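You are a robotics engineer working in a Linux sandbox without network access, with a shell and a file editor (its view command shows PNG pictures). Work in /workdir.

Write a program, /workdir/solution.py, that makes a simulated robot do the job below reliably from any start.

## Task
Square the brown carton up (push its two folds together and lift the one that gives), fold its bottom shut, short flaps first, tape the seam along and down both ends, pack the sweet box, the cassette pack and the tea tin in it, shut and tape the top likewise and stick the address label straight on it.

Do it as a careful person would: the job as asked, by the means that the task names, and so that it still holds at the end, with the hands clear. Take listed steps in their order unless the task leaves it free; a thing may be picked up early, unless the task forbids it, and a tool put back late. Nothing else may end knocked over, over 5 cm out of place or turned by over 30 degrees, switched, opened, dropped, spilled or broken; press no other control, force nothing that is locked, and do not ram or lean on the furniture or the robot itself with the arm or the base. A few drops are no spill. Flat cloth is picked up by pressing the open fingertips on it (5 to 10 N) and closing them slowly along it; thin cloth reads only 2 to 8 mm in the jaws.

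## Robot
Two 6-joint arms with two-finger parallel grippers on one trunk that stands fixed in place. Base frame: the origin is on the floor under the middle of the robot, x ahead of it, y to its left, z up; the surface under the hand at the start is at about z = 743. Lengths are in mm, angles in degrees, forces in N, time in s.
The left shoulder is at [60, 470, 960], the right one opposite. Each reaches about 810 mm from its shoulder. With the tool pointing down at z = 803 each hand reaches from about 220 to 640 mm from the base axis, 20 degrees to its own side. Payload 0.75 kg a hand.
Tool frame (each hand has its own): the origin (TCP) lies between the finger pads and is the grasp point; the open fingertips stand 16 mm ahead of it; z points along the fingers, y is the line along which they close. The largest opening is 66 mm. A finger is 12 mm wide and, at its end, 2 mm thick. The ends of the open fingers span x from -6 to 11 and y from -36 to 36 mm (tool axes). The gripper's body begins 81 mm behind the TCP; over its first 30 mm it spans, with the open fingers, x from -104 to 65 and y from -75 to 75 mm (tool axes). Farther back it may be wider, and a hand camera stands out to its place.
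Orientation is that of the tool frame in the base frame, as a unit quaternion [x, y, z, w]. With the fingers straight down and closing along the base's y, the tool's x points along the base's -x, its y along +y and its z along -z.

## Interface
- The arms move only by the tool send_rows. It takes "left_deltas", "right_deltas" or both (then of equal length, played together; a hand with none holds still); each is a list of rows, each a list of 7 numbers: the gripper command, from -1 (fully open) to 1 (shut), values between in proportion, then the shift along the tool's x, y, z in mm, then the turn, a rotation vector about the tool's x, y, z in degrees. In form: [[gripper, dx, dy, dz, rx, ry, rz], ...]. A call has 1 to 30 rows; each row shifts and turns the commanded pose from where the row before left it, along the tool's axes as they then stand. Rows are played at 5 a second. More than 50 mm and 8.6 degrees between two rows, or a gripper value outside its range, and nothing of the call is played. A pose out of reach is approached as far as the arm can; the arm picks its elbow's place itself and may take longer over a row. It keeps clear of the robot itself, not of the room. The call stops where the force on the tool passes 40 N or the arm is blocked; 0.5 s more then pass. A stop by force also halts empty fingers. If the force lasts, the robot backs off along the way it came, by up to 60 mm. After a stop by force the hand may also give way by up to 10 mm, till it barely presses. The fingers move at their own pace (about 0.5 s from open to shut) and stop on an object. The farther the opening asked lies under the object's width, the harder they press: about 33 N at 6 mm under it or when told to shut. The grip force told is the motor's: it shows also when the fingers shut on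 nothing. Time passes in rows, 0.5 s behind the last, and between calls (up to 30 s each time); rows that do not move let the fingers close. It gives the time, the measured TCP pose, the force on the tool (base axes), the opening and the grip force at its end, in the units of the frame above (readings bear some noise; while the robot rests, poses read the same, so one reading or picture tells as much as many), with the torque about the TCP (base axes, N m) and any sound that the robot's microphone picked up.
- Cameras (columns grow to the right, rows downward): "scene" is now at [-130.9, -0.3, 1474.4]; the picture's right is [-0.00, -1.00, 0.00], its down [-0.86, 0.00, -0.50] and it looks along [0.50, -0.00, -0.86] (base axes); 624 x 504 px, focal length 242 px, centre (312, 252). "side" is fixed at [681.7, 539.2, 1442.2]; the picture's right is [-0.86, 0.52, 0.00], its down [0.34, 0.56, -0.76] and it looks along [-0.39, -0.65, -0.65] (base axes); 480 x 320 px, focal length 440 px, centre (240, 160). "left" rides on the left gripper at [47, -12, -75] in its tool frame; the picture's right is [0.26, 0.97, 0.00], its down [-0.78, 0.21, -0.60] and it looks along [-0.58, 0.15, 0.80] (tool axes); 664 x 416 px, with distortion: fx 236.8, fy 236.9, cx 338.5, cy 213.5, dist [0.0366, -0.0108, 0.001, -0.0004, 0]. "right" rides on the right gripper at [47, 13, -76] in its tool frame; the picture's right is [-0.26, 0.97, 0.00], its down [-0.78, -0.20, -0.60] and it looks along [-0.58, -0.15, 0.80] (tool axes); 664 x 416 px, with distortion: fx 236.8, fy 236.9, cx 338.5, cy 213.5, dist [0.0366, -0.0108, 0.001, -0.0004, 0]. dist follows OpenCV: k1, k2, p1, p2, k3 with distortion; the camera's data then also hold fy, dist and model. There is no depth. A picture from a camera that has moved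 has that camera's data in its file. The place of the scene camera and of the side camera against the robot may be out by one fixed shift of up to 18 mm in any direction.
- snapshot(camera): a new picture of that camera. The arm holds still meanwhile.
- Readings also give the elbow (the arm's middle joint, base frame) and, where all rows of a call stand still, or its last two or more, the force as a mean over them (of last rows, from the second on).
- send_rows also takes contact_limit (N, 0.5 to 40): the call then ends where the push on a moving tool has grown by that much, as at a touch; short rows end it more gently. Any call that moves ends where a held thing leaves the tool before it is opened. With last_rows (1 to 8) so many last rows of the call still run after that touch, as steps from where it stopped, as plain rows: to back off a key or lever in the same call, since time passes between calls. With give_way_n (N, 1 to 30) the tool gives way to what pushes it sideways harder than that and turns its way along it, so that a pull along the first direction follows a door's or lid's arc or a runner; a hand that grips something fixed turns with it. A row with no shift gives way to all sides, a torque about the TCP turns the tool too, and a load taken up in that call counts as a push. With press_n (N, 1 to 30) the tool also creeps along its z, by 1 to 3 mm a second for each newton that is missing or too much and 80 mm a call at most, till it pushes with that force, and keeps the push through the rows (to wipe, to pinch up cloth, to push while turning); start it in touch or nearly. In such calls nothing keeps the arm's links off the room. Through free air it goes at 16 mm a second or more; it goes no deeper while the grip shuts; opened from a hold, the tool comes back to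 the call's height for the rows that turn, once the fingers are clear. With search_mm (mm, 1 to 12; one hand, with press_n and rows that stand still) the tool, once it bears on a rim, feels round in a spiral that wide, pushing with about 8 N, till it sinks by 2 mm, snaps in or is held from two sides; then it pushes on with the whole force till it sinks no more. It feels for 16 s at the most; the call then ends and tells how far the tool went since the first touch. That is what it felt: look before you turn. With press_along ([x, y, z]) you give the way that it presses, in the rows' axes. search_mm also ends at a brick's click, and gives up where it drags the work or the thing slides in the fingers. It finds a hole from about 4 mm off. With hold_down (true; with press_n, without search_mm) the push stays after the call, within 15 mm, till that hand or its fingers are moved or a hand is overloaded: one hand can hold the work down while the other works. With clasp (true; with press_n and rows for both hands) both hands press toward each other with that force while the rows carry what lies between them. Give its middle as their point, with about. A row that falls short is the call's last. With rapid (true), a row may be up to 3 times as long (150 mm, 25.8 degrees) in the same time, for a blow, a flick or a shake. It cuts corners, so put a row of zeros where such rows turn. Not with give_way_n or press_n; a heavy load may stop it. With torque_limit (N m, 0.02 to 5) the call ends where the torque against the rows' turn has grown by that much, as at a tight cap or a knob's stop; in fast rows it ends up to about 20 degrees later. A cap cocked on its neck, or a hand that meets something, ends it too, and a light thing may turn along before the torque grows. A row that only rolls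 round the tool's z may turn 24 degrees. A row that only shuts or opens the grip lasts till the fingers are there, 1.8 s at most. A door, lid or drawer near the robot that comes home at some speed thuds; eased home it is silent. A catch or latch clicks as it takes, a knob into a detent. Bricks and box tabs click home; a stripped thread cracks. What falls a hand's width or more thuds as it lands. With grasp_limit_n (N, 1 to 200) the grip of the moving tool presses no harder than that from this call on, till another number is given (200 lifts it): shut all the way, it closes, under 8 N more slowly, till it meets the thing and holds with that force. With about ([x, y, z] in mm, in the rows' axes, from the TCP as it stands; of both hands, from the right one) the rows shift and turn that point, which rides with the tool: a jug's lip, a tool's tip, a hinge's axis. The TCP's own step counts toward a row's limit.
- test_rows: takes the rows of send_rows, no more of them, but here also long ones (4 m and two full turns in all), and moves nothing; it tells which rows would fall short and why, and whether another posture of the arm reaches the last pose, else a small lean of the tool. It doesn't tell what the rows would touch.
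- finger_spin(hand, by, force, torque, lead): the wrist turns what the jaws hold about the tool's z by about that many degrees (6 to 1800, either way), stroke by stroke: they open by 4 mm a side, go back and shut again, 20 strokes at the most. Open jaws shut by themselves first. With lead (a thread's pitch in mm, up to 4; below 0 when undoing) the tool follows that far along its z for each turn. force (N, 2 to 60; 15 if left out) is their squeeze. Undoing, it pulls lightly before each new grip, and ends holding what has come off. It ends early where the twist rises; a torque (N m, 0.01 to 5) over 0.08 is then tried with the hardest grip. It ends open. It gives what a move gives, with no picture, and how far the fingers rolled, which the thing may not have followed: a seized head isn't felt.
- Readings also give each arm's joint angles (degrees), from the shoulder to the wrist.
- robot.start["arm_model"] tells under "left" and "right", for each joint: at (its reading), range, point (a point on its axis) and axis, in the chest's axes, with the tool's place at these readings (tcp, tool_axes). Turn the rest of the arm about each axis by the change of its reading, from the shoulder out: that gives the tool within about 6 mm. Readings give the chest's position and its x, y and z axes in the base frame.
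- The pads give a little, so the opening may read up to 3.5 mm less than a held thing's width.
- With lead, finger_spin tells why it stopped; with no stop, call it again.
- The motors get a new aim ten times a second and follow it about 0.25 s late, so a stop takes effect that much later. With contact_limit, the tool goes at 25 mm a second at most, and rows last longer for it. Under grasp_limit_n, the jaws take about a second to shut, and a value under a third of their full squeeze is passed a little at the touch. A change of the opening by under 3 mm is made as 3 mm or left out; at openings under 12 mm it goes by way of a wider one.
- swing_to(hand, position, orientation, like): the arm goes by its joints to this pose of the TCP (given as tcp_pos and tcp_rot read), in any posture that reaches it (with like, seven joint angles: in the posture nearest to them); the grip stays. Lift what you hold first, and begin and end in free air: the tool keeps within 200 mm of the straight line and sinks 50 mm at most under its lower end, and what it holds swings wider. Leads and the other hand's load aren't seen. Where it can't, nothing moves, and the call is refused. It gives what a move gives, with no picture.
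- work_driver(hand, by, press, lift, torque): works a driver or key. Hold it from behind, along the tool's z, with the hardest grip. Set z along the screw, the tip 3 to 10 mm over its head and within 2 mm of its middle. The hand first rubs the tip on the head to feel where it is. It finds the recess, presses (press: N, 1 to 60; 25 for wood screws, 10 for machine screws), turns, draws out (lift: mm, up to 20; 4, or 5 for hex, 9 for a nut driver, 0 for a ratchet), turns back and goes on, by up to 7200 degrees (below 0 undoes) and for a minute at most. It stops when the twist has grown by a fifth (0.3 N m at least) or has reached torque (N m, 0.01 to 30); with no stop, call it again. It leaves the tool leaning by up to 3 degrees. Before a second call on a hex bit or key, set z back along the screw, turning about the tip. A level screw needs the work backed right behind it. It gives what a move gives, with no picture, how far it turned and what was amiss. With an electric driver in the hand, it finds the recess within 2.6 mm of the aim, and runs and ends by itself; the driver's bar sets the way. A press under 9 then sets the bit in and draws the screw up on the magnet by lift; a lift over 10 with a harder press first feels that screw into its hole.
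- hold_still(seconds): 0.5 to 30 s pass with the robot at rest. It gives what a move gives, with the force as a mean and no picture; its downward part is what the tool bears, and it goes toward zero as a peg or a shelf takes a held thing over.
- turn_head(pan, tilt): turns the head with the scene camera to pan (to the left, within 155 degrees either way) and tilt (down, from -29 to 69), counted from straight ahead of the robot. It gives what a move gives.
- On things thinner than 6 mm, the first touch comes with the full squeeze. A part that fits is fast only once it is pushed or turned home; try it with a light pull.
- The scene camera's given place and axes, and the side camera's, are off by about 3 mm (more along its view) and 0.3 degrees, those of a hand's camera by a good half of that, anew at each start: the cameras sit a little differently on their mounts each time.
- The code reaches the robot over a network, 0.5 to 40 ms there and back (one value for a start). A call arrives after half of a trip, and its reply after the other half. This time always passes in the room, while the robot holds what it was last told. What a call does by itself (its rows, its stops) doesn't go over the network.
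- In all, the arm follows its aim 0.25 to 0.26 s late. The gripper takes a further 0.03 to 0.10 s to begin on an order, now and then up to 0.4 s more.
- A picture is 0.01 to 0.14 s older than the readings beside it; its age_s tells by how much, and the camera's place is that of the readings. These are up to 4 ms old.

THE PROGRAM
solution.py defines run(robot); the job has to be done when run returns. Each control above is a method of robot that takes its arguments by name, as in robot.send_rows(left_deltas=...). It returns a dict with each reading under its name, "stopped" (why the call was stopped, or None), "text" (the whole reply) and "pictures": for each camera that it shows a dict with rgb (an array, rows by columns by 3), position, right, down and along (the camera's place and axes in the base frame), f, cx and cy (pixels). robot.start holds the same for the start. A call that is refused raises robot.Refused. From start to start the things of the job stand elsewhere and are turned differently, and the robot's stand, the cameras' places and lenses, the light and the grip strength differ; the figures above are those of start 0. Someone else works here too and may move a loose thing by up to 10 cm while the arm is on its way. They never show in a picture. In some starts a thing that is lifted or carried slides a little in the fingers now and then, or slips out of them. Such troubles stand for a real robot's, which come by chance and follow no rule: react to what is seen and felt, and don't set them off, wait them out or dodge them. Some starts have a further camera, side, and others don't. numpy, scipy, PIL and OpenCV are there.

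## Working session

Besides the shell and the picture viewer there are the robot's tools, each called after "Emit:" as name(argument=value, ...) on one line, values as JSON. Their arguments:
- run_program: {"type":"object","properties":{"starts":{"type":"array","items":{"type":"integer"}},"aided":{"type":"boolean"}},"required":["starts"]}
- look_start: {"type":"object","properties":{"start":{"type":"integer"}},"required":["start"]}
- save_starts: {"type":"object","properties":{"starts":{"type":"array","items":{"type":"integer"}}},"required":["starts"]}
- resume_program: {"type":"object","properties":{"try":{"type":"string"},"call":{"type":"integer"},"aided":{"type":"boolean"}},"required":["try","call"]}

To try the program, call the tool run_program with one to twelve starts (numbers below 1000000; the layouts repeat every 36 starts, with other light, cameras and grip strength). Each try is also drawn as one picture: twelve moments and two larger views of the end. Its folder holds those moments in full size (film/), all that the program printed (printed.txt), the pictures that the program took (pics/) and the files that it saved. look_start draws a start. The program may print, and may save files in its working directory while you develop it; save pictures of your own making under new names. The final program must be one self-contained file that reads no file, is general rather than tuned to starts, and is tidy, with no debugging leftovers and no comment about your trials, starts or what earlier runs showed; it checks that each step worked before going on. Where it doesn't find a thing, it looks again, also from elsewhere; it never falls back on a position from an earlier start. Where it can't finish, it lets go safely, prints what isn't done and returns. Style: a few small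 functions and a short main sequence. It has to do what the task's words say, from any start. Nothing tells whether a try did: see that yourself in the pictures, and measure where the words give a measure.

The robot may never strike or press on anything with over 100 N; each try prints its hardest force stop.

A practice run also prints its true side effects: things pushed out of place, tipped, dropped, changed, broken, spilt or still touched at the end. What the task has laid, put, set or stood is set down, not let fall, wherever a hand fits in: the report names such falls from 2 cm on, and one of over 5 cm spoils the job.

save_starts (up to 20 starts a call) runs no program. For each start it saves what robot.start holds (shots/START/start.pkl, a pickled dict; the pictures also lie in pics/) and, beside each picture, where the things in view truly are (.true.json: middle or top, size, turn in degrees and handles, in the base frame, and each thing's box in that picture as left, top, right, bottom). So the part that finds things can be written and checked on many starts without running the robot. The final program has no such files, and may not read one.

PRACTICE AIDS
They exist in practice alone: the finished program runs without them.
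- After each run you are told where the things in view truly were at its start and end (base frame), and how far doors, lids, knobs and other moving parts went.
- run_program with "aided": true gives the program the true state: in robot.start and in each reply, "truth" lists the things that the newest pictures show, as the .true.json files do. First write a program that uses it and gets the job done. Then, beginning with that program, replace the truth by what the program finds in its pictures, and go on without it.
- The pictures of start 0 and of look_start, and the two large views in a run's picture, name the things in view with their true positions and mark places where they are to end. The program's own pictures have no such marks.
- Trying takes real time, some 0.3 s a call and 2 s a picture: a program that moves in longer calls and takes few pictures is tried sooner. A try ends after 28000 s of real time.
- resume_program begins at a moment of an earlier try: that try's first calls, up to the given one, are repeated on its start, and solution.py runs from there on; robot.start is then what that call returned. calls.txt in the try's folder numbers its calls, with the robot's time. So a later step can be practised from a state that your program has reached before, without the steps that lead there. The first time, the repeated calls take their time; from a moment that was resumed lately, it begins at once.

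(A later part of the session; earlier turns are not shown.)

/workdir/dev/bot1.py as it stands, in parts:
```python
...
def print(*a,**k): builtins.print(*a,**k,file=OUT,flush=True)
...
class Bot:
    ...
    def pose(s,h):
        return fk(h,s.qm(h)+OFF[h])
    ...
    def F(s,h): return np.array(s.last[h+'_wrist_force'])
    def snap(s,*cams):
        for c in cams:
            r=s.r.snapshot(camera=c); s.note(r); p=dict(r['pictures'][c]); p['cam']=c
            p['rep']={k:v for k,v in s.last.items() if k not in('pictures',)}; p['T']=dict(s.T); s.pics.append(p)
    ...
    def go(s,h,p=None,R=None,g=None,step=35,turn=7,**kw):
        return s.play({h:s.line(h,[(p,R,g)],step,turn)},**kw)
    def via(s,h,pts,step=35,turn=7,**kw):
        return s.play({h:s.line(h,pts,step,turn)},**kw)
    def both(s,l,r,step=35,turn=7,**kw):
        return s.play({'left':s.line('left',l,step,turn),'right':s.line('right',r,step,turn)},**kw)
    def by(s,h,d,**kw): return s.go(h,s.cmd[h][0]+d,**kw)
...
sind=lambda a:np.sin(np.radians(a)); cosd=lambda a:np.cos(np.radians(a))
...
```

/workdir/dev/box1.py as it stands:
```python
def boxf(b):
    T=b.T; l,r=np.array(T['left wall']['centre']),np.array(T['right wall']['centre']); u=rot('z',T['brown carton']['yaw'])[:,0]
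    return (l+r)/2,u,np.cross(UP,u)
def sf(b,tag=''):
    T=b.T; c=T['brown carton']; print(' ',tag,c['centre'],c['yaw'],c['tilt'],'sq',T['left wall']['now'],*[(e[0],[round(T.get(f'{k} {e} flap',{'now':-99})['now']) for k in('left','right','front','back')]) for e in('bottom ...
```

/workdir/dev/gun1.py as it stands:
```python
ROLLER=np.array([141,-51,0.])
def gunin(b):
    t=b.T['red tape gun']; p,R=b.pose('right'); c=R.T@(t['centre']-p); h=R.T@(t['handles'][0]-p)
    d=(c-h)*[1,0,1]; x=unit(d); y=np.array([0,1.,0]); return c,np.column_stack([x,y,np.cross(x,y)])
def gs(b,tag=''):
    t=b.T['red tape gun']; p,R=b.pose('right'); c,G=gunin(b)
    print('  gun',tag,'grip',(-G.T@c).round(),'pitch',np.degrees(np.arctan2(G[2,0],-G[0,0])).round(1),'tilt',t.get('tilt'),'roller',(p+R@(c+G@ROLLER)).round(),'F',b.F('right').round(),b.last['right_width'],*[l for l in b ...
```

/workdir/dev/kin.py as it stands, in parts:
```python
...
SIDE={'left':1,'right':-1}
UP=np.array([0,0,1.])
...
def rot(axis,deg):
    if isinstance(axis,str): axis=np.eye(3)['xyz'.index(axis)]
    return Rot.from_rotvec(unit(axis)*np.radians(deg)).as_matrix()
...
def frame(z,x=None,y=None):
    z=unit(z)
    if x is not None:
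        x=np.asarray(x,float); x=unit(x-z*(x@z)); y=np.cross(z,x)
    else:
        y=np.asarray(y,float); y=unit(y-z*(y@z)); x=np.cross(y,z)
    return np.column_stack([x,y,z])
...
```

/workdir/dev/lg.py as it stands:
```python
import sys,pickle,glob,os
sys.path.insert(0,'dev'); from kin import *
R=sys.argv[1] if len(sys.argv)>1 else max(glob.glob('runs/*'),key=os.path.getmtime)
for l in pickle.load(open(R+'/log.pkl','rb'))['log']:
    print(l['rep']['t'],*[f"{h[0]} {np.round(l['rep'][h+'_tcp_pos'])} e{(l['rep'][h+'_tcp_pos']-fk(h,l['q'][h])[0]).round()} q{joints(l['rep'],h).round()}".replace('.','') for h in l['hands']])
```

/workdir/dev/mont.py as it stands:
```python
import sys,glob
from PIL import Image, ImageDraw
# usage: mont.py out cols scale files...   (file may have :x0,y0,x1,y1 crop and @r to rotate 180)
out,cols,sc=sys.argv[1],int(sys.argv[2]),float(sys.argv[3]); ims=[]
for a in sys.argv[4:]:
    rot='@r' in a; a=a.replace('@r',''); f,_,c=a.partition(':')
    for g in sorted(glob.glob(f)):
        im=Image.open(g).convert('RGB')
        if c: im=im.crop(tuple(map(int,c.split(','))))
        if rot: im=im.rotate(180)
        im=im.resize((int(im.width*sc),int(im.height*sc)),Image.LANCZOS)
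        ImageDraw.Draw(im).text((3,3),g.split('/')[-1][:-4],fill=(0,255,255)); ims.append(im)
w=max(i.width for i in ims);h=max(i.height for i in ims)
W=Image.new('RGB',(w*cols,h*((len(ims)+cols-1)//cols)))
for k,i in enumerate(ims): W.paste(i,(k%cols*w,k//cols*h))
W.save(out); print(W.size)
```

View /workdir/v/a.png

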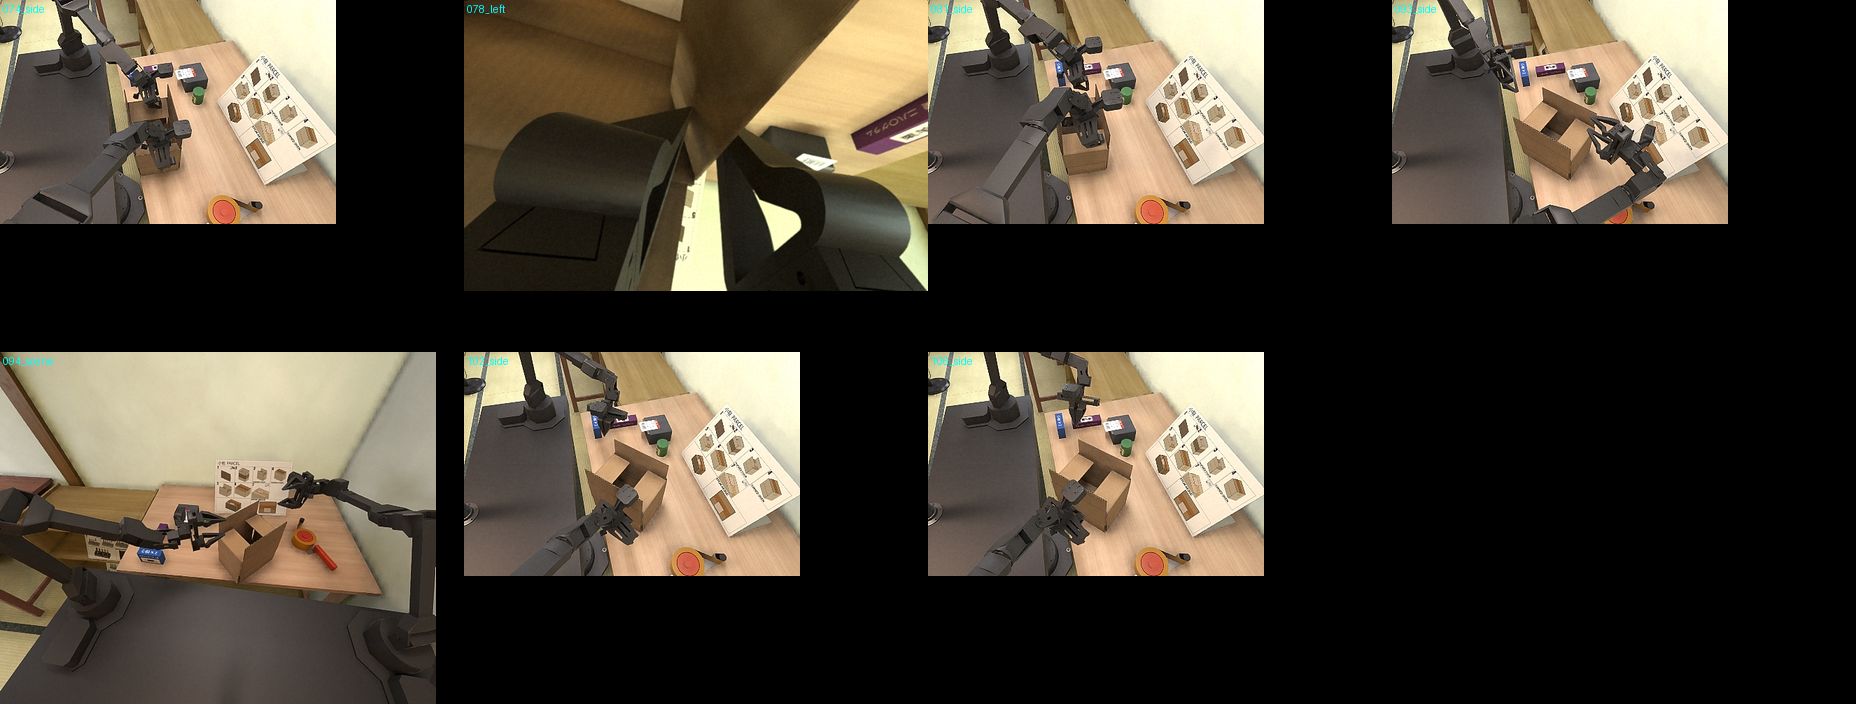

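```bash
cd /workdir; python3 dev/lg.py | tr -s ' ' | sed -n '11,21p'; python3 - <<'E'
import pickle
L=pickle.load(open('runs/034_start11/log.pkl','rb'))['log']
for l in L[12:18]: print([x for x in l['rep']['text'].split('\n') if not x.startswith(('left_','right_','chest','head','t:'))])
E
sed -n '62,75p' runs/034_start11/calls.txt | tr '\n' ';'
```

```text
103.3 l [307 91 877] e[ 4 3 -2] q[ 47 33 138 156 80 -86] r [ 416 -135 866] e[-0 -1 -3] q[ 19 48 94 87 88 -52]
104.5 l [295 65 875] e[19 43 -3] q[ 58 34 136 174 78 -90] r [ 458 -124 863] e[-36 -28 -6] q[ 19 59 70 82 95 -39]
105.6 l [294 64 866] e[18 42 -0] q[ 58 36 135 175 80 -89] r [ 460 -123 855] e[-34 -28 -1] q[ 19 61 68 82 95 -39]
107.4 l [279 76 863] e[21 46 -3] q[ 59 36 139 175 83 -90] r [ 456 -130 853] e[-45 -22 -6] q[ 19 61 69 80 96 -39]
109.1 l [ 266 75 1062] e[10 47 -3] q[ 61 -8 138 174 39 -85] r [ 457 -128 1053] e[-45 -22 -4] q[ 19 39 69 84 99 -18]
113.5 l [ 487 65 1106] e[ 20 5 133] q[ 26 52 20 65 97 -70] r [ 213 -116 1027] e[-54 10 63] q[ 87 -14 135 -84 42 104]
115.8 l [374 184 986] e[-66 151 0] q[ 23 10 104 49 70 -105] r [ 234 -173 927] e[-59 -74 -50] q[ 69 -14 145 -66 18 84]
117.0 l [363 174 988] e[-62 156 0] q[ 27 9 101 42 70 -100] r [ 275 -177 935] e[-33 -93 -45] q[ 63 -10 136 -44 25 58]
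118.1 l [346 165 980] e[-64 164 1] q[ 32 9 99 34 70 -97] r [ 331 -166 948] e[ 3 -101 -27] q[ 57 -4 128 -46 26 55]
119.3 l [336 163 971] e[-63 173 10] q[ 35 10 100 30 70 -96] r [ 359 -171 937] e[ 19 -115 -21] q[ 54 0 124 -48 28 56]
120.2 l [330 177 949] e[-69 187 7] q[ 34 10 104 29 68 -97] r [ 345 -170 915] e[ 6 -115 -24] q[ 55 1 127 -45 25 55]
["left joints allow a turn about the tool's z of: [80.0, -120.0]", "right joints allow a turn about the tool's z of: [210.0, -130.0]", 'stops so far: 1, the hardest at 48 N']
["left joints allow a turn about the tool's z of: [80.0, -100.0]", "right joints allow a turn about the tool's z of: [210.0, -130.0]", 'stops so far: 1, the hardest at 48 N']
["left joints allow a turn about the tool's z of: [90.0, -260.0]", "right joints allow a turn about the tool's z of: [190.0, -150.0]", 'stops so far: 1, the hardest at 48 N']
['left hand out of reach, approached as far as the arm can: row 18 (row 18: the arm is stretched; short by 9.0 mm and 5.0 degrees)', "left joints allow a turn about the tool's z of: [110.0, -240.0]", "right joints allow a turn about the tool's z of: [70.0, -280.0]", 'stops so far: 1, the hardest at 48 N']
["left joints allow a turn about the tool's z of: [70.0, -280.0]", "right joints allow a turn about the tool's z of: [90.0, -260.0]", 'stops so far: 1, the hardest at 48 N']
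["left joints allow a turn about the tool's z of: [70.0, -270.0]", "right joints allow a turn about the tool's z of: [110.0, -230.0]", 'stops so far: 1, the hardest at 48 N']
62 98.3 s send_rows;63 99.7 s send_rows;64 100.8 s send_rows;65 101.6 s send_rows;66 103.3 s send_rows;67 104.5 s send_rows;68 105.6 s send_rows;69 107.4 s send_rows;70 109.1 s send_rows;71 109.2 s snapshot;72 109.2 s snapshot;73 113.5 s send_rows;74 115.8 s send_rows;75 117.0 s send_rows;
```

```bash
cd /workdir; cp dev/e_2.py dev/e_short_ok.py
cat > dev/e_2.py <<'E'
def main(b):
    b.quiet=True
    b.snap('scene','side'); T=b.T; sf(b); c,u,v=boxf(b)
    def two(L,**k): b.both([tool('left',*a) for a in L],[tool('right',*a) for a in L],**k)
    def tool(h,a,r,t,off=4,up=0):
        i=-SIDE[h]*v; j=i if h=='right' else rot('z',50)@i; R=frame(j*sind(t)-UP*cosd(t),x=-j); d=UP*cosd(a)+i*sind(a); n=UP*sind(a)-i*cosd(a)
        return c-i*76.7+UP*(53+up)+d*r+n*off-R@[0,0,16],R,1
    two([(0,50,60,30,100),(0,55,60,25)],learn=True); b.quiet=False; two([(0,55,60,15)]); b.quiet=True
    for a,r,t in[(20,55,60),(45,55,50),(70,55,45),(90,50,45)]: two([(a,r,t)],step=10); sf(b,a)
    b.snap('side'); b.r.hold_still(seconds=2); two([(60,50,45,10),(20,50,50,10),(20,50,50,10,60)],step=10); sf(b,'free'); b.snap('side')
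    c,u,v=boxf(b); RL=frame(u*sind(40)-UP*cosd(40),x=-u); pl=c-u*70+UP*55-RL@[2,0,16]
    t=T['red tape gun']; G=rot('z',t['yaw']); H=frame([1,0,-1],x=[-1,0,-1]); p=np.array([*t['centre'][:2],743])+G@[-66,-17.5,26]; R=G@H
    b.both([(pl+UP*90,RL,-1),(pl+UP*65,)],[(p+UP*220,R,-1),(p+UP*50,)],learn=True); b.go('right',p,step=12); b.go('right',g=1); b.snap('scene'); gs(b)
    b.by('right',UP*250); gs(b)
    b.go('left',pl+UP*25,step=8); sf(b); b.go('left',pl,step=8); sf(b); b.push['left']=-UP*12; b.go('left'); sf(b); b.snap('side','left')
E
./mk dev/box1.py dev/gun1.py dev/e_2.py
```

```text
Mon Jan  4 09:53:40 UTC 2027
```

Emit:
resume_program(try="034_start11", call=70, aided=true)

```text
start 11: the program crashed; ended at 125 s after 12 calls; force stops 0; side effects: none; picture: runs/035_start11/film.png
truly, at the start (base frame, mm): brown carton middle [380.0, 9.0, 745.0], turned -91.0 degrees; sweet box middle [442.0, 231.0, 761.0], turned -141.0 degrees; brown carton inside top [333.0, 9.0, 821.0], turned -91.0 degrees; cassette pack middle [306.0, 297.0, 778.0], turned -71.0 degrees; tea tin middle [585.0, 190.0, 778.0], turned 13.0 degrees; address label middle [552.0, 307.0, 818.0], turned -89.0 degrees; brown carton front bottom flap middle [289.0, 10.0, 745.0], turned to 0.0 degrees (shut 90.0, open 0.0); label feeder middle [590.0, 308.0, 780.0], turned -89.0 degrees; brown carton left bottom flap middle [293.0, 45.0, 751.0], turned to 0.0 degrees (shut 90.0, open 0.0); brown carton back bottom flap middle [287.0, -140.0, 754.0], turned to 0.0 degrees (shut 90.0, open 0.0); brown carton left wall middle [381.0, 44.0, 751.0], turned to 2.0 degrees (shut 90.0, open 0.0); brown carton back wall middle [378.0, -141.0, 754.0], turned to 178.0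 degrees (shut 90.0, open 0.0); brown carton left top flap middle [468.0, 43.0, 751.0], turned to 0.0 degrees (shut 90.0, open 0.0); brown carton front top flap middle [472.0, 8.0, 745.0], turned to 0.0 degrees (shut 90.0, open 0.0); brown carton back top flap middle [470.0, -142.0, 754.0], turned to 0.0 degrees (shut 90.0, open 0.0)
truly, at the end (base frame, mm): brown carton middle [320.0, -90.0, 872.0], turned -46.0 degrees; sweet box middle [440.0, 418.0, 761.0], turned -180.0 degrees; brown carton inside top [375.0, -36.0, 919.0], turned -46.0 degrees; cassette pack middle [304.0, 401.0, 778.0], turned -90.0 degrees; tea tin middle [585.0, 190.0, 778.0], turned 13.0 degrees; address label middle [552.0, 307.0, 818.0], turned -89.0 degrees; brown carton back bottom flap middle [413.0, -2.0, 954.0], turned to 41.8 degrees (shut 90.0, open 0.0); brown carton front bottom flap middle [339.0, -71.0, 952.0], turned to 44.5 degrees (shut 90.0, open 0.0); brown carton left bottom flap middle [324.0, 15.0, 922.0], turned to 89.4 degrees (shut 90.0, open 0.0); brown carton right bottom flap middle [428.0, -89.0, 921.0], turned to 89.5 degrees (shut 90.0, open 0.0); brown carton back wall middle [432.0, 16.0, 872.0], turned to 91.2 degrees (shut 90.0, open 0.0); brown carton left wall middle [298.0, 43.0, 872.0], turned to 88.8 degrees (shut 90.0, open 0.0); brown carton right wall middle [454.0, -117.0, 872.0], turned to 88.8 degrees (shut 90.0, open 0.0); brown carton back top flap middle [432.0, 16.0, 781.0], turned to -0.3 degrees (shut 90.0, open 0.0); brown carton front top flap middle [321.0, -89.0, 781.0], turned to 1.9 degrees (shut 90.0, open 0.0); brown carton left top flap middle [298.0, 43.0, 784.0], turned to -0.0 degrees (shut 90.0, open 0.0)
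truly, parts that move: brown carton front bottom flap turns from 90 (shut) to 0 (open) degrees: 0 at the start, 0 to 82.3 on the way, 44.5 at the end; brown carton left bottom flap turns from 90 (shut) to 0 (open) degrees: 0 at the start, 0 to 156.9 on the way, 89.4 at the end; brown carton back bottom flap turns from 90 (shut) to 0 (open) degrees: 0 at the start, 0 to 77.8 on the way, 41.8 at the end; brown carton left wall turns from 90 (shut) to 0 (open) degrees: 2 at the start, 2 to 89.3 on the way, 88.8 at the end; brown carton back wall turns from 90 (shut) to 0 (open) degrees: 178 at the start, 90.8 to 178 on the way, 91.2 at the end; brown carton left top flap turns from 90 (shut) to 0 (open) degrees: 0 at the start, 0 to 0 on the way, -0 at the end; brown carton front top flap turns from 90 (shut) to 0 (open) degrees: 0 at the start, 0 to 3.9 on the way, 1.9 at the end; brown carton back top flap turns from 90 (shut) to 0 (open) degrees: 0 at the start, -1.2 to 1.5 on the way, -0.3 at the end
Traceback (most recent call last):
  File "solution.py", line 130, in run
    try: main(b)
         ~~~~^^^
  File "solution.py", line 177, in main
    t=T['red tape gun']; G=rot('z',t['yaw']); H=frame([1,0,-1],x=[-1,0,-1]); p=np.array([*t['centre'][:2],743])+G@[-66,-17.5,26]; R=G@H
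      ~^^^^^^^^^^^^^^^^
KeyError: 'red tape gun'
```

```bash
cd /workdir; ./last 3 .8 3 8
```

```text
runs/035_start11
 [318.0, -90.0, 872.0] -45.0 90 sq 87.4 (b, [89, 90, 0, 0]) (t, [0, 0, 1, -99]) [ 0. -0. -4.] [ 6. 3. -1.]
l 114.2 [439. 41. 994.] e [ 0.7 -0.3 6. ] F [ 4. -1. 1.] w 0.0 
r 114.2 [ 298. -114. 990.] e [-1.7 -1.4 1.7] F [-3. -3. 1.] w 0.0 
 20 [320.0, -85.0, 872.0] -46.0 90 sq 87.4 (b, [89, 90, 13, 10]) (t, [0, 0, 1, 2]) [ 9. 0. -0.] [-7. -8. 2.]
 45 [321.0, -87.0, 872.0] -46.0 90 sq 87.4 (b, [89, 90, 39, 27]) (t, [0, 0, 2, 1]) [ 0. 10. 1.] [-8. -9. 2.]
 70 [322.0, -88.0, 872.0] -46.0 90 sq 87.4 (b, [89, 90, 64, 57]) (t, [0, 0, 2, 1]) [-0. 10. 4.] [-6. -7. 3.]
 90 [319.0, -90.0, 872.0] -46.0 90 sq 87.4 (b, [90, 90, 81, 76]) (t, [0, 0, 4, -1]) [ 4. -0. 8.] [-0. 1. 8.]
 free [320.0, -90.0, 872.0] -46.0 90 sq 88.8 (b, [89, 90, 44, 42]) (t, [0, 0, 2, 0]) [ 0. -1. -3.] [ 0. 1. -3.]
Traceback (most recent call last):
  File "solution.py", line 130, in run
    try: main(b)
         ~~~~^^^
  File "solution.py", line 177, in main
    t=T['red tape gun']; G=rot('z',t['yaw']); H=frame([1,0,-1],x=[-1,0,-1]); p=np.array([*t['centre'][:2],743])+G@[-66,-17.5,26]; R=G@H
      ~^^^^^^^^^^^^^^^^
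KeyError: 'red tape gun'
(1152, 256)
```

View /workdir/v/a.png

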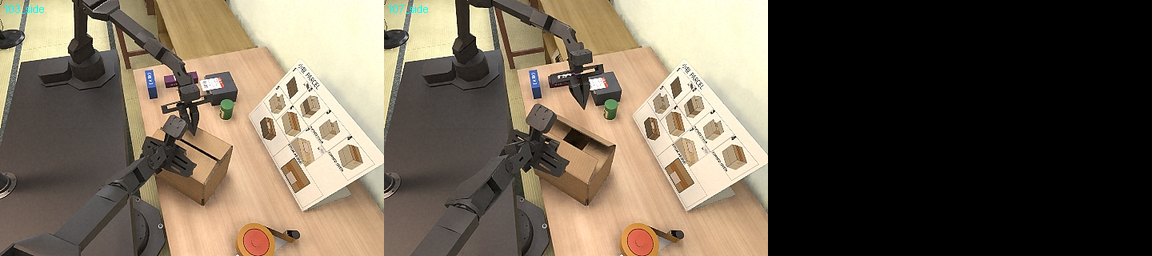

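```bash
cd /workdir; tail -2 runs/035_start11/calls.txt; cat > dev/e_2.py <<'E'
def main(b):
    b.quiet=True
    b.snap('scene','side'); T=b.T
    c,u,v=boxf(b); RL=frame(u*sind(40)-UP*cosd(40),x=-u); pl=c-u*70+UP*55-RL@[2,0,16]
    G=rot('z',27); H=frame([1,0,-1],x=[-1,0,-1]); p=np.array([490,-345,743])+G@[-66,-17.5,26]; R=G@H
    b.both([(pl+UP*100,RL,-1),(pl+UP*75,)],[(p+UP*220,R,-1),(p+UP*50,)],learn=True); b.go('right',p,step=12); b.go('right',g=1); b.snap('scene','right')
    b.by('right',UP*250); b.snap('scene'); gs(b)
    b.go('left',pl+UP*25,step=8); sf(b); b.go('left',pl,step=8); sf(b); b.push['left']=-UP*12; b.go('left'); b.snap('side','left'); sf(b)
    c,u,v=boxf(b)
    def at(s,z,beta):
        k,G=IN; Q=frame(-v,x=-UP*cosd(beta)+u*sind(beta)); R=Q@G.T
        return c+u*s+UP*(54.7+z)-R@(k+G@ROLLER),R
    def rs(tag):
        b.snap('scene'); t=T['red tape gun']; p,R=b.pose('right'); c,u,v=boxf(b); k,G=gunin(b); d=R.T@(np.array(t['centre'])-t['handles'][0]); y=np.degrees(np.arcsin(d[1]/94.6))-10.7
        r=np.array(t['centre'])+R@G@rot('z',y)@ROLLER-c; print(tag,'roller',np.array([r@u,r@v,r[2]-54.7]).round(),'yield',round(y),'tilt',t['tilt'],b.F('right').round(),b.last['right_width'],c,[l for l in b.last['text'].split('\n') if 'sound' in l or 'heard' in l])
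    IN=gunin(b); b.via('right',[at(170,80,-10),at(150,-50,-45)],learn=True); b.snap('scene'); IN=gunin(b); b.go('right',*at(136,-50,-45),learn=True); rs('near')
    b.go('right',*at(116,-50,-45),step=4); rs('wall'); b.snap('side')
    b.go('right',*at(118,-25,-45),step=5); rs('up'); b.go('right',*at(118,0,-45),step=5); rs('up'); b.snap('side')
    b.via('right',[at(118,8,-20),at(105,10,10)],step=5); rs('top'); b.push['right']=-UP*6; b.go('right',*at(40,12,10),step=8); rs('on'); b.snap('side','left'); sf(b)
    print([k for k in T if 'tape' in k])
E
./mk dev/box1.py dev/gun1.py dev/e_2.py; sed -i 's#grep -v ./000_.#grep -v "${SKIP:-/000_}"#' last; cat last
```

```text
81 124.7 s send_rows
82 124.8 s snapshot
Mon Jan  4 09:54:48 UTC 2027
#!/bin/bash
# last [cols scale] : print out.txt of the newest run, montage of its pictures
cd /workdir; R=$(ls -dt runs/* | head -1); echo $R; cat $R/out.txt | tr -d "'" | tr -s ' '; cat $R/printed.txt | tail -15
python3 dev/mont.py v/a.png ${1:-3} ${2:-0.8} $(ls $R/pics/*.png | grep -v "${SKIP:-/000_}" | tail -n +${3:-1} | head -${4:-12})
```

Emit:
resume_program(try="035_start11", call=82, aided=true)

```text
start 11: the program ran to its end; ended at 162 s after 34 calls; force stops 0; side effects: carton back bottom is still touched; carton front bottom is still touched; pc gun is still touched; picture: runs/036_start11/film.png
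truly, at the start (base frame, mm): brown carton middle [380.0, 9.0, 745.0], turned -91.0 degrees; sweet box middle [442.0, 231.0, 761.0], turned -141.0 degrees; brown carton inside top [333.0, 9.0, 821.0], turned -91.0 degrees; cassette pack middle [306.0, 297.0, 778.0], turned -71.0 degrees; tea tin middle [585.0, 190.0, 778.0], turned 13.0 degrees; address label middle [552.0, 307.0, 818.0], turned -89.0 degrees; brown carton front bottom flap middle [289.0, 10.0, 745.0], turned to 0.0 degrees (shut 90.0, open 0.0); label feeder middle [590.0, 308.0, 780.0], turned -89.0 degrees; brown carton left bottom flap middle [293.0, 45.0, 751.0], turned to 0.0 degrees (shut 90.0, open 0.0); brown carton back bottom flap middle [287.0, -140.0, 754.0], turned to 0.0 degrees (shut 90.0, open 0.0); brown carton left wall middle [381.0, 44.0, 751.0], turned to 2.0 degrees (shut 90.0, open 0.0); brown carton back wall middle [378.0, -141.0, 754.0], turned to 178.0 degrees (shut 90.0, open 0.0); brown carton left top flap middle [468.0, 43.0, 751.0], turned to 0.0 degrees (shut 90.0, open 0.0); brown carton front top flap middle [472.0, 8.0, 745.0], turned to 0.0 degrees (shut 90.0, open 0.0); brown carton back top flap middle [470.0, -142.0, 754.0], turned to 0.0 degrees (shut 90.0, open 0.0)
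truly, at the end (base frame, mm): brown carton middle [321.0, -89.0, 872.0], turned -46.0 degrees; sweet box middle [440.0, 418.0, 761.0], turned -180.0 degrees; brown carton inside top [376.0, -35.0, 919.0], turned -46.0 degrees; cassette pack middle [304.0, 401.0, 778.0], turned -90.0 degrees; tea tin middle [585.0, 190.0, 778.0], turned 13.0 degrees; address label middle [552.0, 307.0, 818.0], turned -89.0 degrees; brown carton left bottom flap middle [325.0, 16.0, 921.0], turned to 90.1 degrees (shut 90.0, open 0.0); brown carton left wall middle [298.0, 44.0, 872.0], turned to 88.7 degrees (shut 90.0, open 0.0); brown carton front bottom flap middle [348.0, -62.0, 925.0], turned to 90.3 degrees (shut 90.0, open 0.0); brown carton back bottom flap middle [405.0, -10.0, 925.0], turned to 90.3 degrees (shut 90.0, open 0.0); red tape gun middle [474.0, -137.0, 1085.0], turned -25.0 degrees; brown carton back wall middle [433.0, 17.0, 872.0], turned to 91.3 degrees (shut 90.0, open 0.0); brown carton right bottom flap middle [429.0, -88.0, 921.0], turned to 90.1 degrees (shut 90.0, open 0.0); brown carton left top flap middle [298.0, 44.0, 784.0], turned to -0.0 degrees (shut 90.0, open 0.0); brown carton front top flap middle [321.0, -88.0, 781.0], turned to 0.9 degrees (shut 90.0, open 0.0); brown carton right wall middle [455.0, -116.0, 872.0], turned to 88.7 degrees (shut 90.0, open 0.0)
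truly, parts that move: brown carton front bottom flap turns from 90 (shut) to 0 (open) degrees: 0 at the start, 0 to 90.3 on the way, 90.3 at the end; brown carton left bottom flap turns from 90 (shut) to 0 (open) degrees: 0 at the start, 0 to 90.1 on the way, 90.1 at the end; brown carton back bottom flap turns from 90 (shut) to 0 (open) degrees: 0 at the start, 0 to 90.3 on the way, 90.3 at the end; brown carton left wall turns from 90 (shut) to 0 (open) degrees: 2 at the start, 2 to 88.8 on the way, 88.7 at the end; brown carton back wall turns from 90 (shut) to 0 (open) degrees: 178 at the start, 91.2 to 178 on the way, 91.3 at the end; brown carton left top flap turns from 90 (shut) to 0 (open) degrees: 0 at the start, 0 to 0 on the way, -0 at the end; brown carton front top flap turns from 90 (shut) to 0 (open) degrees: 0 at the start, 0 to 3.9 on the way, 0.9 at the end; brown carton back top flap turns from 90 (shut) to 0 (open) degrees: 0 at the start, -1.2 to 1.5 on the way, 0.6 at the end
```

```bash
cd /workdir; SKIP=scene ./last 3 1 3 8
```

```text
runs/036_start11
 gun grip [-66. -15. 2.] pitch 39.6 tilt 5 roller [ 638. -327. 1030.] F [ 0. 0. -7.] 21.8
 [320.0, -89.0, 872.0] -46.0 90 sq 88.8 (b, [89, 90, 58, 56]) (t, [0, 0, 2, 0]) [-0. 0. 7.] [ 1. 0. -8.]
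 [320.0, -89.0, 872.0] -46.0 90 sq 88.8 (b, [89, 90, 74, 74]) (t, [0, 0, 1, 0]) [-1. -0. 12.] [ 1. 0. -8.]
 [321.0, -89.0, 872.0] -46.0 90 sq 88.7 (b, [90, 90, 90, 90]) (t, [0, 0, 1, 1]) [ 2. -5. 18.] [ 1. 1. -8.]
near roller [136. 0. -52.] yield -1 tilt 90 [ 8. 1. -5.] 21.8 [376.5 -36. 872. ] []
wall roller [124. -1. -52.] yield 0 tilt 90 [10. -2. -5.] 21.8 [376.5 -36. 872. ] []
up roller [125. -2. -32.] yield 1 tilt 90 [ 1. 0. -8.] 21.8 [376.5 -36. 872. ] []
up roller [125. -2. -7.] yield 1 tilt 90 [ 1. 0. -7.] 21.8 [376.5 -36. 872. ] []
top roller [107. 3. 14.] yield 0 tilt 92 [ 1. 0. -8.] 21.8 [376.5 -36. 872. ] []
on roller [99. 4. 14.] yield -1 tilt 91 [ 0. -0. -6.] 21.8 [376.5 -36. 872. ] []
 [321.0, -89.0, 872.0] -46.0 90 sq 88.7 (b, [90, 90, 90, 90]) (t, [0, 0, 1, 1]) [ 1. -5. 19.] [ 0. -0. -6.]
[red tape gun]
(1992, 1248)
```

View /workdir/v/a.png

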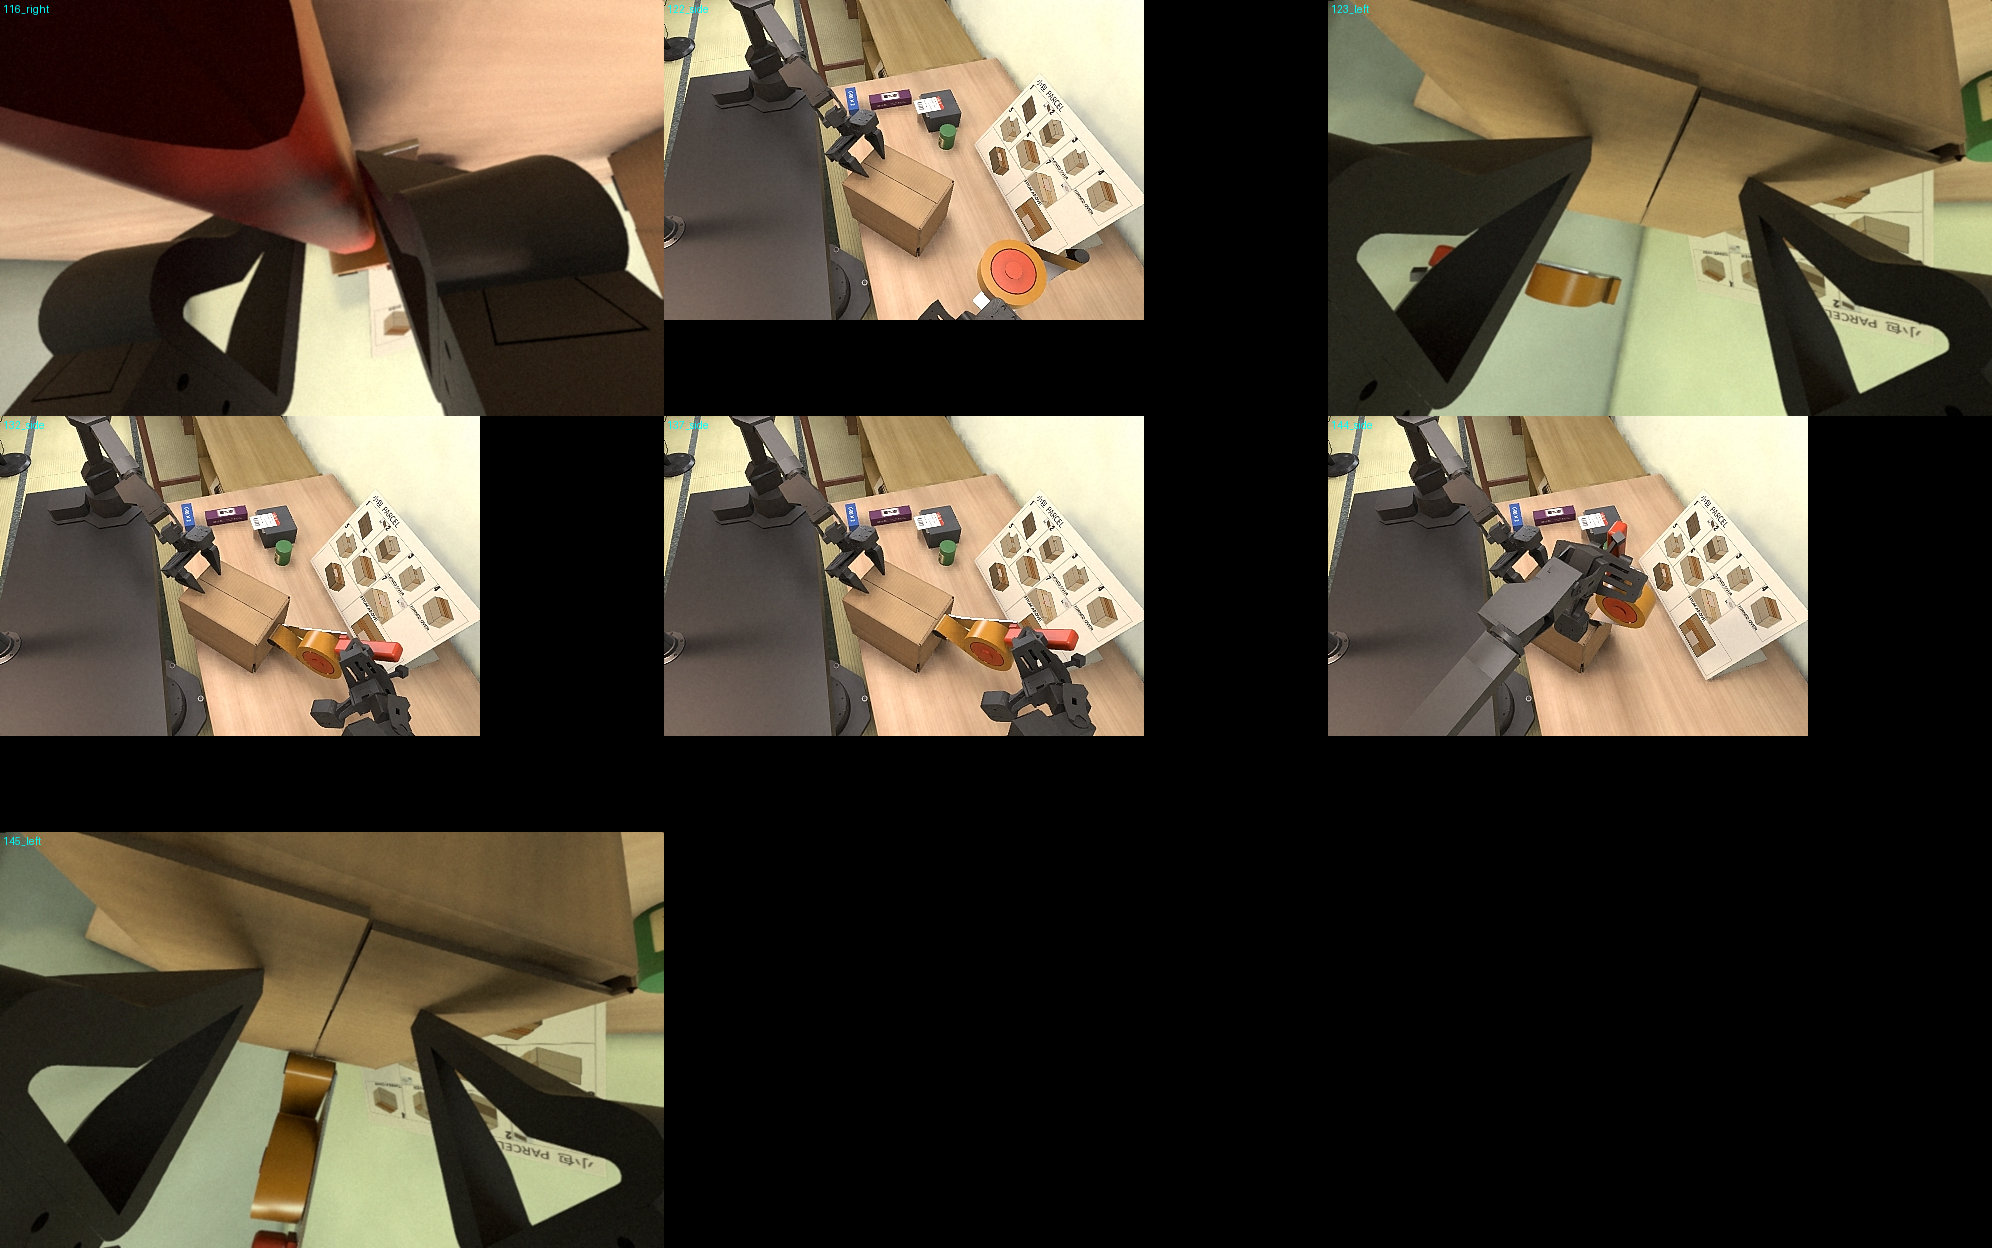

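```bash
cd /workdir; python3 - <<'E'
import pickle
L=pickle.load(open('runs/036_start11/log.pkl','rb'))['log']
for l in L[-5:]: print([x for x in l['rep']['text'].split('\n') if not x.startswith(('left','right_','chest','head','t:','right joints','stops'))],l['rep']['right_joint angles'])
E
P=runs/036_start11/pics; python3 dev/mont.py v/a.png 3 4 $P/122_side.png:220,150,340,280 $P/132_side.png:220,150,340,280 $P/137_side.png:220,150,340,280; sed -n '96,116p' runs/036_start11/calls.txt | tr '\n' ';'
```

```text
[] [7.7, 26.7, 0.0, 84.6, 66.8, 58.6, 131.9]
[] [7.7, 25.6, 0.0, 81.9, 64.7, 60.5, 135.9]
[] [7.6, 24.4, 0.0, 78.9, 63.0, 62.3, 140.2]
['right hand out of reach, approached as far as the arm can: row 12 (row 12: joint 6 at its end (1 is at the shoulder); short by 7.0 mm and 1.0 degrees)'] [42.6, 2.5, 0.0, 84.3, -4.1, 40.2, 175.6]
['right hand out of reach, approached as far as the arm can: row 2 (row 2: joint 6 at its end (1 is at the shoulder); short by 11.0 mm and 1.0 degrees)'] [43.1, 2.5, 0.0, 84.2, -4.0, 40.5, 175.8]
(1440, 520)
96 137.7 s snapshot;97 144.3 s send_rows;98 145.4 s send_rows;99 145.5 s snapshot;100 146.2 s send_rows;101 146.3 s snapshot;102 147.8 s send_rows;103 147.9 s snapshot;104 147.9 s snapshot;105 149.7 s send_rows;106 149.7 s snapshot;107 151.3 s send_rows;108 151.3 s snapshot;109 151.3 s snapshot;110 157.9 s send_rows;111 160.9 s send_rows;112 160.9 s snapshot;113 161.8 s send_rows;114 161.9 s snapshot;115 161.9 s snapshot;116 162.0 s snapshot;
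```

View /workdir/v/a.png

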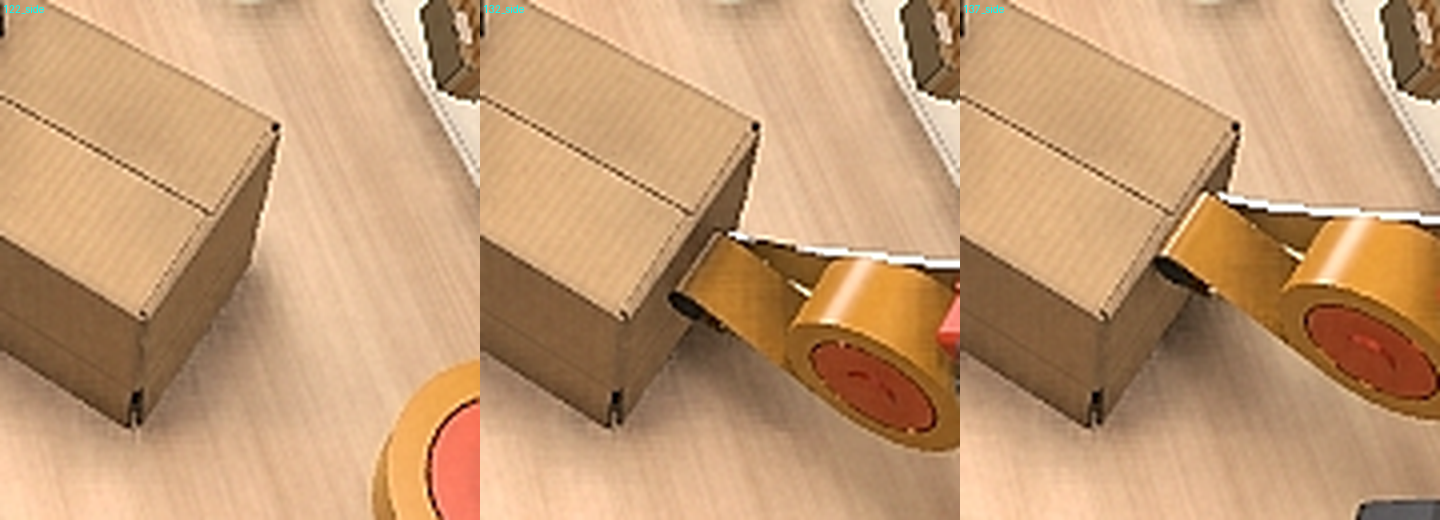

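```bash
cd /workdir; cat >> dev/gun1.py <<'E'
def rs(b,tag):
    T=b.T; b.snap('scene'); t=T['red tape gun']; p,R=b.pose('right'); c,u,v=boxf(b); k,G=gunin(b); d=R.T@(np.array(t['centre'])-t['handles'][0]); y=np.degrees(np.arcsin(d[1]/94.6))-10.7
    r=np.array(t['centre'])+R@G@rot('z',y)@ROLLER-c; print(tag,'roller',np.array([r@u,r@v,r[2]-54.7]).round(),'yield',round(y),'tilt',t['tilt'],b.F('right').round(),b.last['right_width'],c,'q6',b.last['right_joint angles'][6],[x[:90] for x in b.last['text'].split('\n') if not x.startswith(('left_','right_','chest','head','t:','right joints','left joints','stops'))])
E
cat > dev/e_2.py <<'E'
def main(b):
    b.quiet=True
    b.snap('scene','side'); T=b.T
    c,u,v=boxf(b); IN=gunin(b)
    def at(s,z,beta):
        k,G=IN; Q=frame(-v,x=-UP*cosd(beta)+u*sind(beta)); R=Q@G.T
        return c+u*s+UP*(54.7+z)-R@(k+G@ROLLER),R
    b.go('right',*at(100,-45,-55),step=4); b.r.hold_still(seconds=1); rs(b,'wall'); b.snap('side')
    b.go('right',*at(100,-15,-55),step=5); rs(b,'up'); b.go('right',*at(160,15,-45),step=8); rs(b,'off'); b.snap('side')
    b.via('right',[at(120,40,-20),at(90,25,-3)],step=15); rs(b,'top'); b.go('right',*at(90,12,-3),step=5);  b.push['right']=-UP*9; b.go('right',*at(90,12,-3)); b.r.hold_still(seconds=1); rs(b,'on')
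    b.go('right',*at(40,12,-3),step=6); rs(b,'on'); b.push['right']=UP*0; b.go('right',*at(40,50,-10),step=6); rs(b,'off'); b.snap('side','left'); sf(b)
E
./mk dev/box1.py dev/gun1.py dev/e_2.py
```

```text
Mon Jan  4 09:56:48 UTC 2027
```

Emit:
resume_program(try="036_start11", call=101, aided=true)

```text
start 11: the program ran to its end; ended at 166 s after 23 calls; force stops 0; side effects: carton back bottom is still touched; carton front bottom is still touched; pc gun is still touched; picture: runs/037_start11/film.png
truly, at the start (base frame, mm): brown carton middle [380.0, 9.0, 745.0], turned -91.0 degrees; sweet box middle [442.0, 231.0, 761.0], turned -141.0 degrees; brown carton inside top [333.0, 9.0, 821.0], turned -91.0 degrees; cassette pack middle [306.0, 297.0, 778.0], turned -71.0 degrees; tea tin middle [585.0, 190.0, 778.0], turned 13.0 degrees; address label middle [552.0, 307.0, 818.0], turned -89.0 degrees; brown carton front bottom flap middle [289.0, 10.0, 745.0], turned to 0.0 degrees (shut 90.0, open 0.0); label feeder middle [590.0, 308.0, 780.0], turned -89.0 degrees; brown carton left bottom flap middle [293.0, 45.0, 751.0], turned to 0.0 degrees (shut 90.0, open 0.0); brown carton back bottom flap middle [287.0, -140.0, 754.0], turned to 0.0 degrees (shut 90.0, open 0.0); brown carton left wall middle [381.0, 44.0, 751.0], turned to 2.0 degrees (shut 90.0, open 0.0); brown carton back wall middle [378.0, -141.0, 754.0], turned to 178.0 degrees (shut 90.0, open 0.0); brown carton left top flap middle [468.0, 43.0, 751.0], turned to 0.0 degrees (shut 90.0, open 0.0); brown carton front top flap middle [472.0, 8.0, 745.0], turned to 0.0 degrees (shut 90.0, open 0.0); brown carton back top flap middle [470.0, -142.0, 754.0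], turned to 0.0 degrees (shut 90.0, open 0.0)
truly, at the end (base frame, mm): brown carton middle [321.0, -88.0, 872.0], turned -46.0 degrees; sweet box middle [440.0, 418.0, 761.0], turned -180.0 degrees; brown carton inside top [376.0, -35.0, 919.0], turned -46.0 degrees; cassette pack middle [304.0, 401.0, 778.0], turned -90.0 degrees; tea tin middle [585.0, 190.0, 778.0], turned 13.0 degrees; address label middle [552.0, 307.0, 818.0], turned -89.0 degrees; brown carton left bottom flap middle [325.0, 16.0, 921.0], turned to 90.1 degrees (shut 90.0, open 0.0); brown carton left wall middle [298.0, 44.0, 872.0], turned to 88.7 degrees (shut 90.0, open 0.0); brown carton front bottom flap middle [348.0, -62.0, 925.0], turned to 90.3 degrees (shut 90.0, open 0.0); brown carton back bottom flap middle [405.0, -10.0, 925.0], turned to 90.3 degrees (shut 90.0, open 0.0); red tape gun middle [478.0, -137.0, 1113.0], turned 115.0 degrees; brown carton back wall middle [433.0, 17.0, 872.0], turned to 91.3 degrees (shut 90.0, open 0.0); brown carton right bottom flap middle [429.0, -88.0, 921.0], turned to 90.2 degrees (shut 90.0, open 0.0); brown carton left top flap middle [298.0, 44.0, 784.0], turned to -0.0 degrees (shut 90.0, open 0.0); brown carton front top flap middle [321.0, -88.0, 781.0], turned to 0.8 degrees (shut 90.0, open 0.0); brown carton right wall middle [455.0, -116.0, 872.0], turned to 88.7 degrees (shut 90.0, open 0.0)
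truly, parts that move: brown carton front bottom flap turns from 90 (shut) to 0 (open) degrees: 0 at the start, 0 to 90.3 on the way, 90.3 at the end; brown carton left bottom flap turns from 90 (shut) to 0 (open) degrees: 0 at the start, 0 to 90.1 on the way, 90.1 at the end; brown carton back bottom flap turns from 90 (shut) to 0 (open) degrees: 0 at the start, 0 to 90.3 on the way, 90.3 at the end; brown carton left wall turns from 90 (shut) to 0 (open) degrees: 2 at the start, 2 to 88.8 on the way, 88.7 at the end; brown carton back wall turns from 90 (shut) to 0 (open) degrees: 178 at the start, 91.2 to 178 on the way, 91.3 at the end; brown carton left top flap turns from 90 (shut) to 0 (open) degrees: 0 at the start, 0 to 0 on the way, -0 at the end; brown carton front top flap turns from 90 (shut) to 0 (open) degrees: 0 at the start, 0 to 1.9 on the way, 0.8 at the end; brown carton back top flap turns from 90 (shut) to 0 (open) degrees: 0 at the start, -0.3 to 0.7 on the way, 0.7 at the end
```

```bash
cd /workdir; SKIP=scene ./last 3 1 3 8
```

```text
runs/037_start11
wall roller [125. 3. -69.] yield 8 tilt 92 [ 5. -3. -2.] 24.1 [376.5 -36. 872. ] q6 129.3 []
up roller [126. -2. -44.] yield 9 tilt 92 [ 3. -2. -8.] 24.2 [376.5 -36. 872. ] q6 134.1 []
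off roller [171. 2. 3.] yield 6 tilt 91 [-5. -1. -6.] 23.2 [376.5 -36. 872. ] q6 143.9 []
top roller [87. 12. 27.] yield 0 tilt 93 [ 6. 4. -1.] 21.8 [376.5 -36. 872. ] q6 174.1 []
on roller [81. 14. 13.] yield -1 tilt 93 [5. 3. 7.] 21.8 [376.5 -36. 872. ] q6 173.7 [heard: rip]
on roller [69. 12. 13.] yield -1 tilt 93 [5. 2. 7.] 21.8 [376.5 -36. 872. ] q6 176.1 [right hand out of reach, approached as far as the arm can: row 4 (row 4: joint 6 at its en, heard: rip]
off roller [66. 12. 58.] yield -2 tilt 94 [-6. -4. -8.] 21.8 [376.5 -36. 872. ] q6 169.9 []
 [321.0, -88.0, 872.0] -46.0 90 sq 88.7 (b, [90, 90, 90, 90]) (t, [0, -99, 1, 1]) [ 1. -4. 20.] [-6. -4. -8.]
(1992, 416)
```

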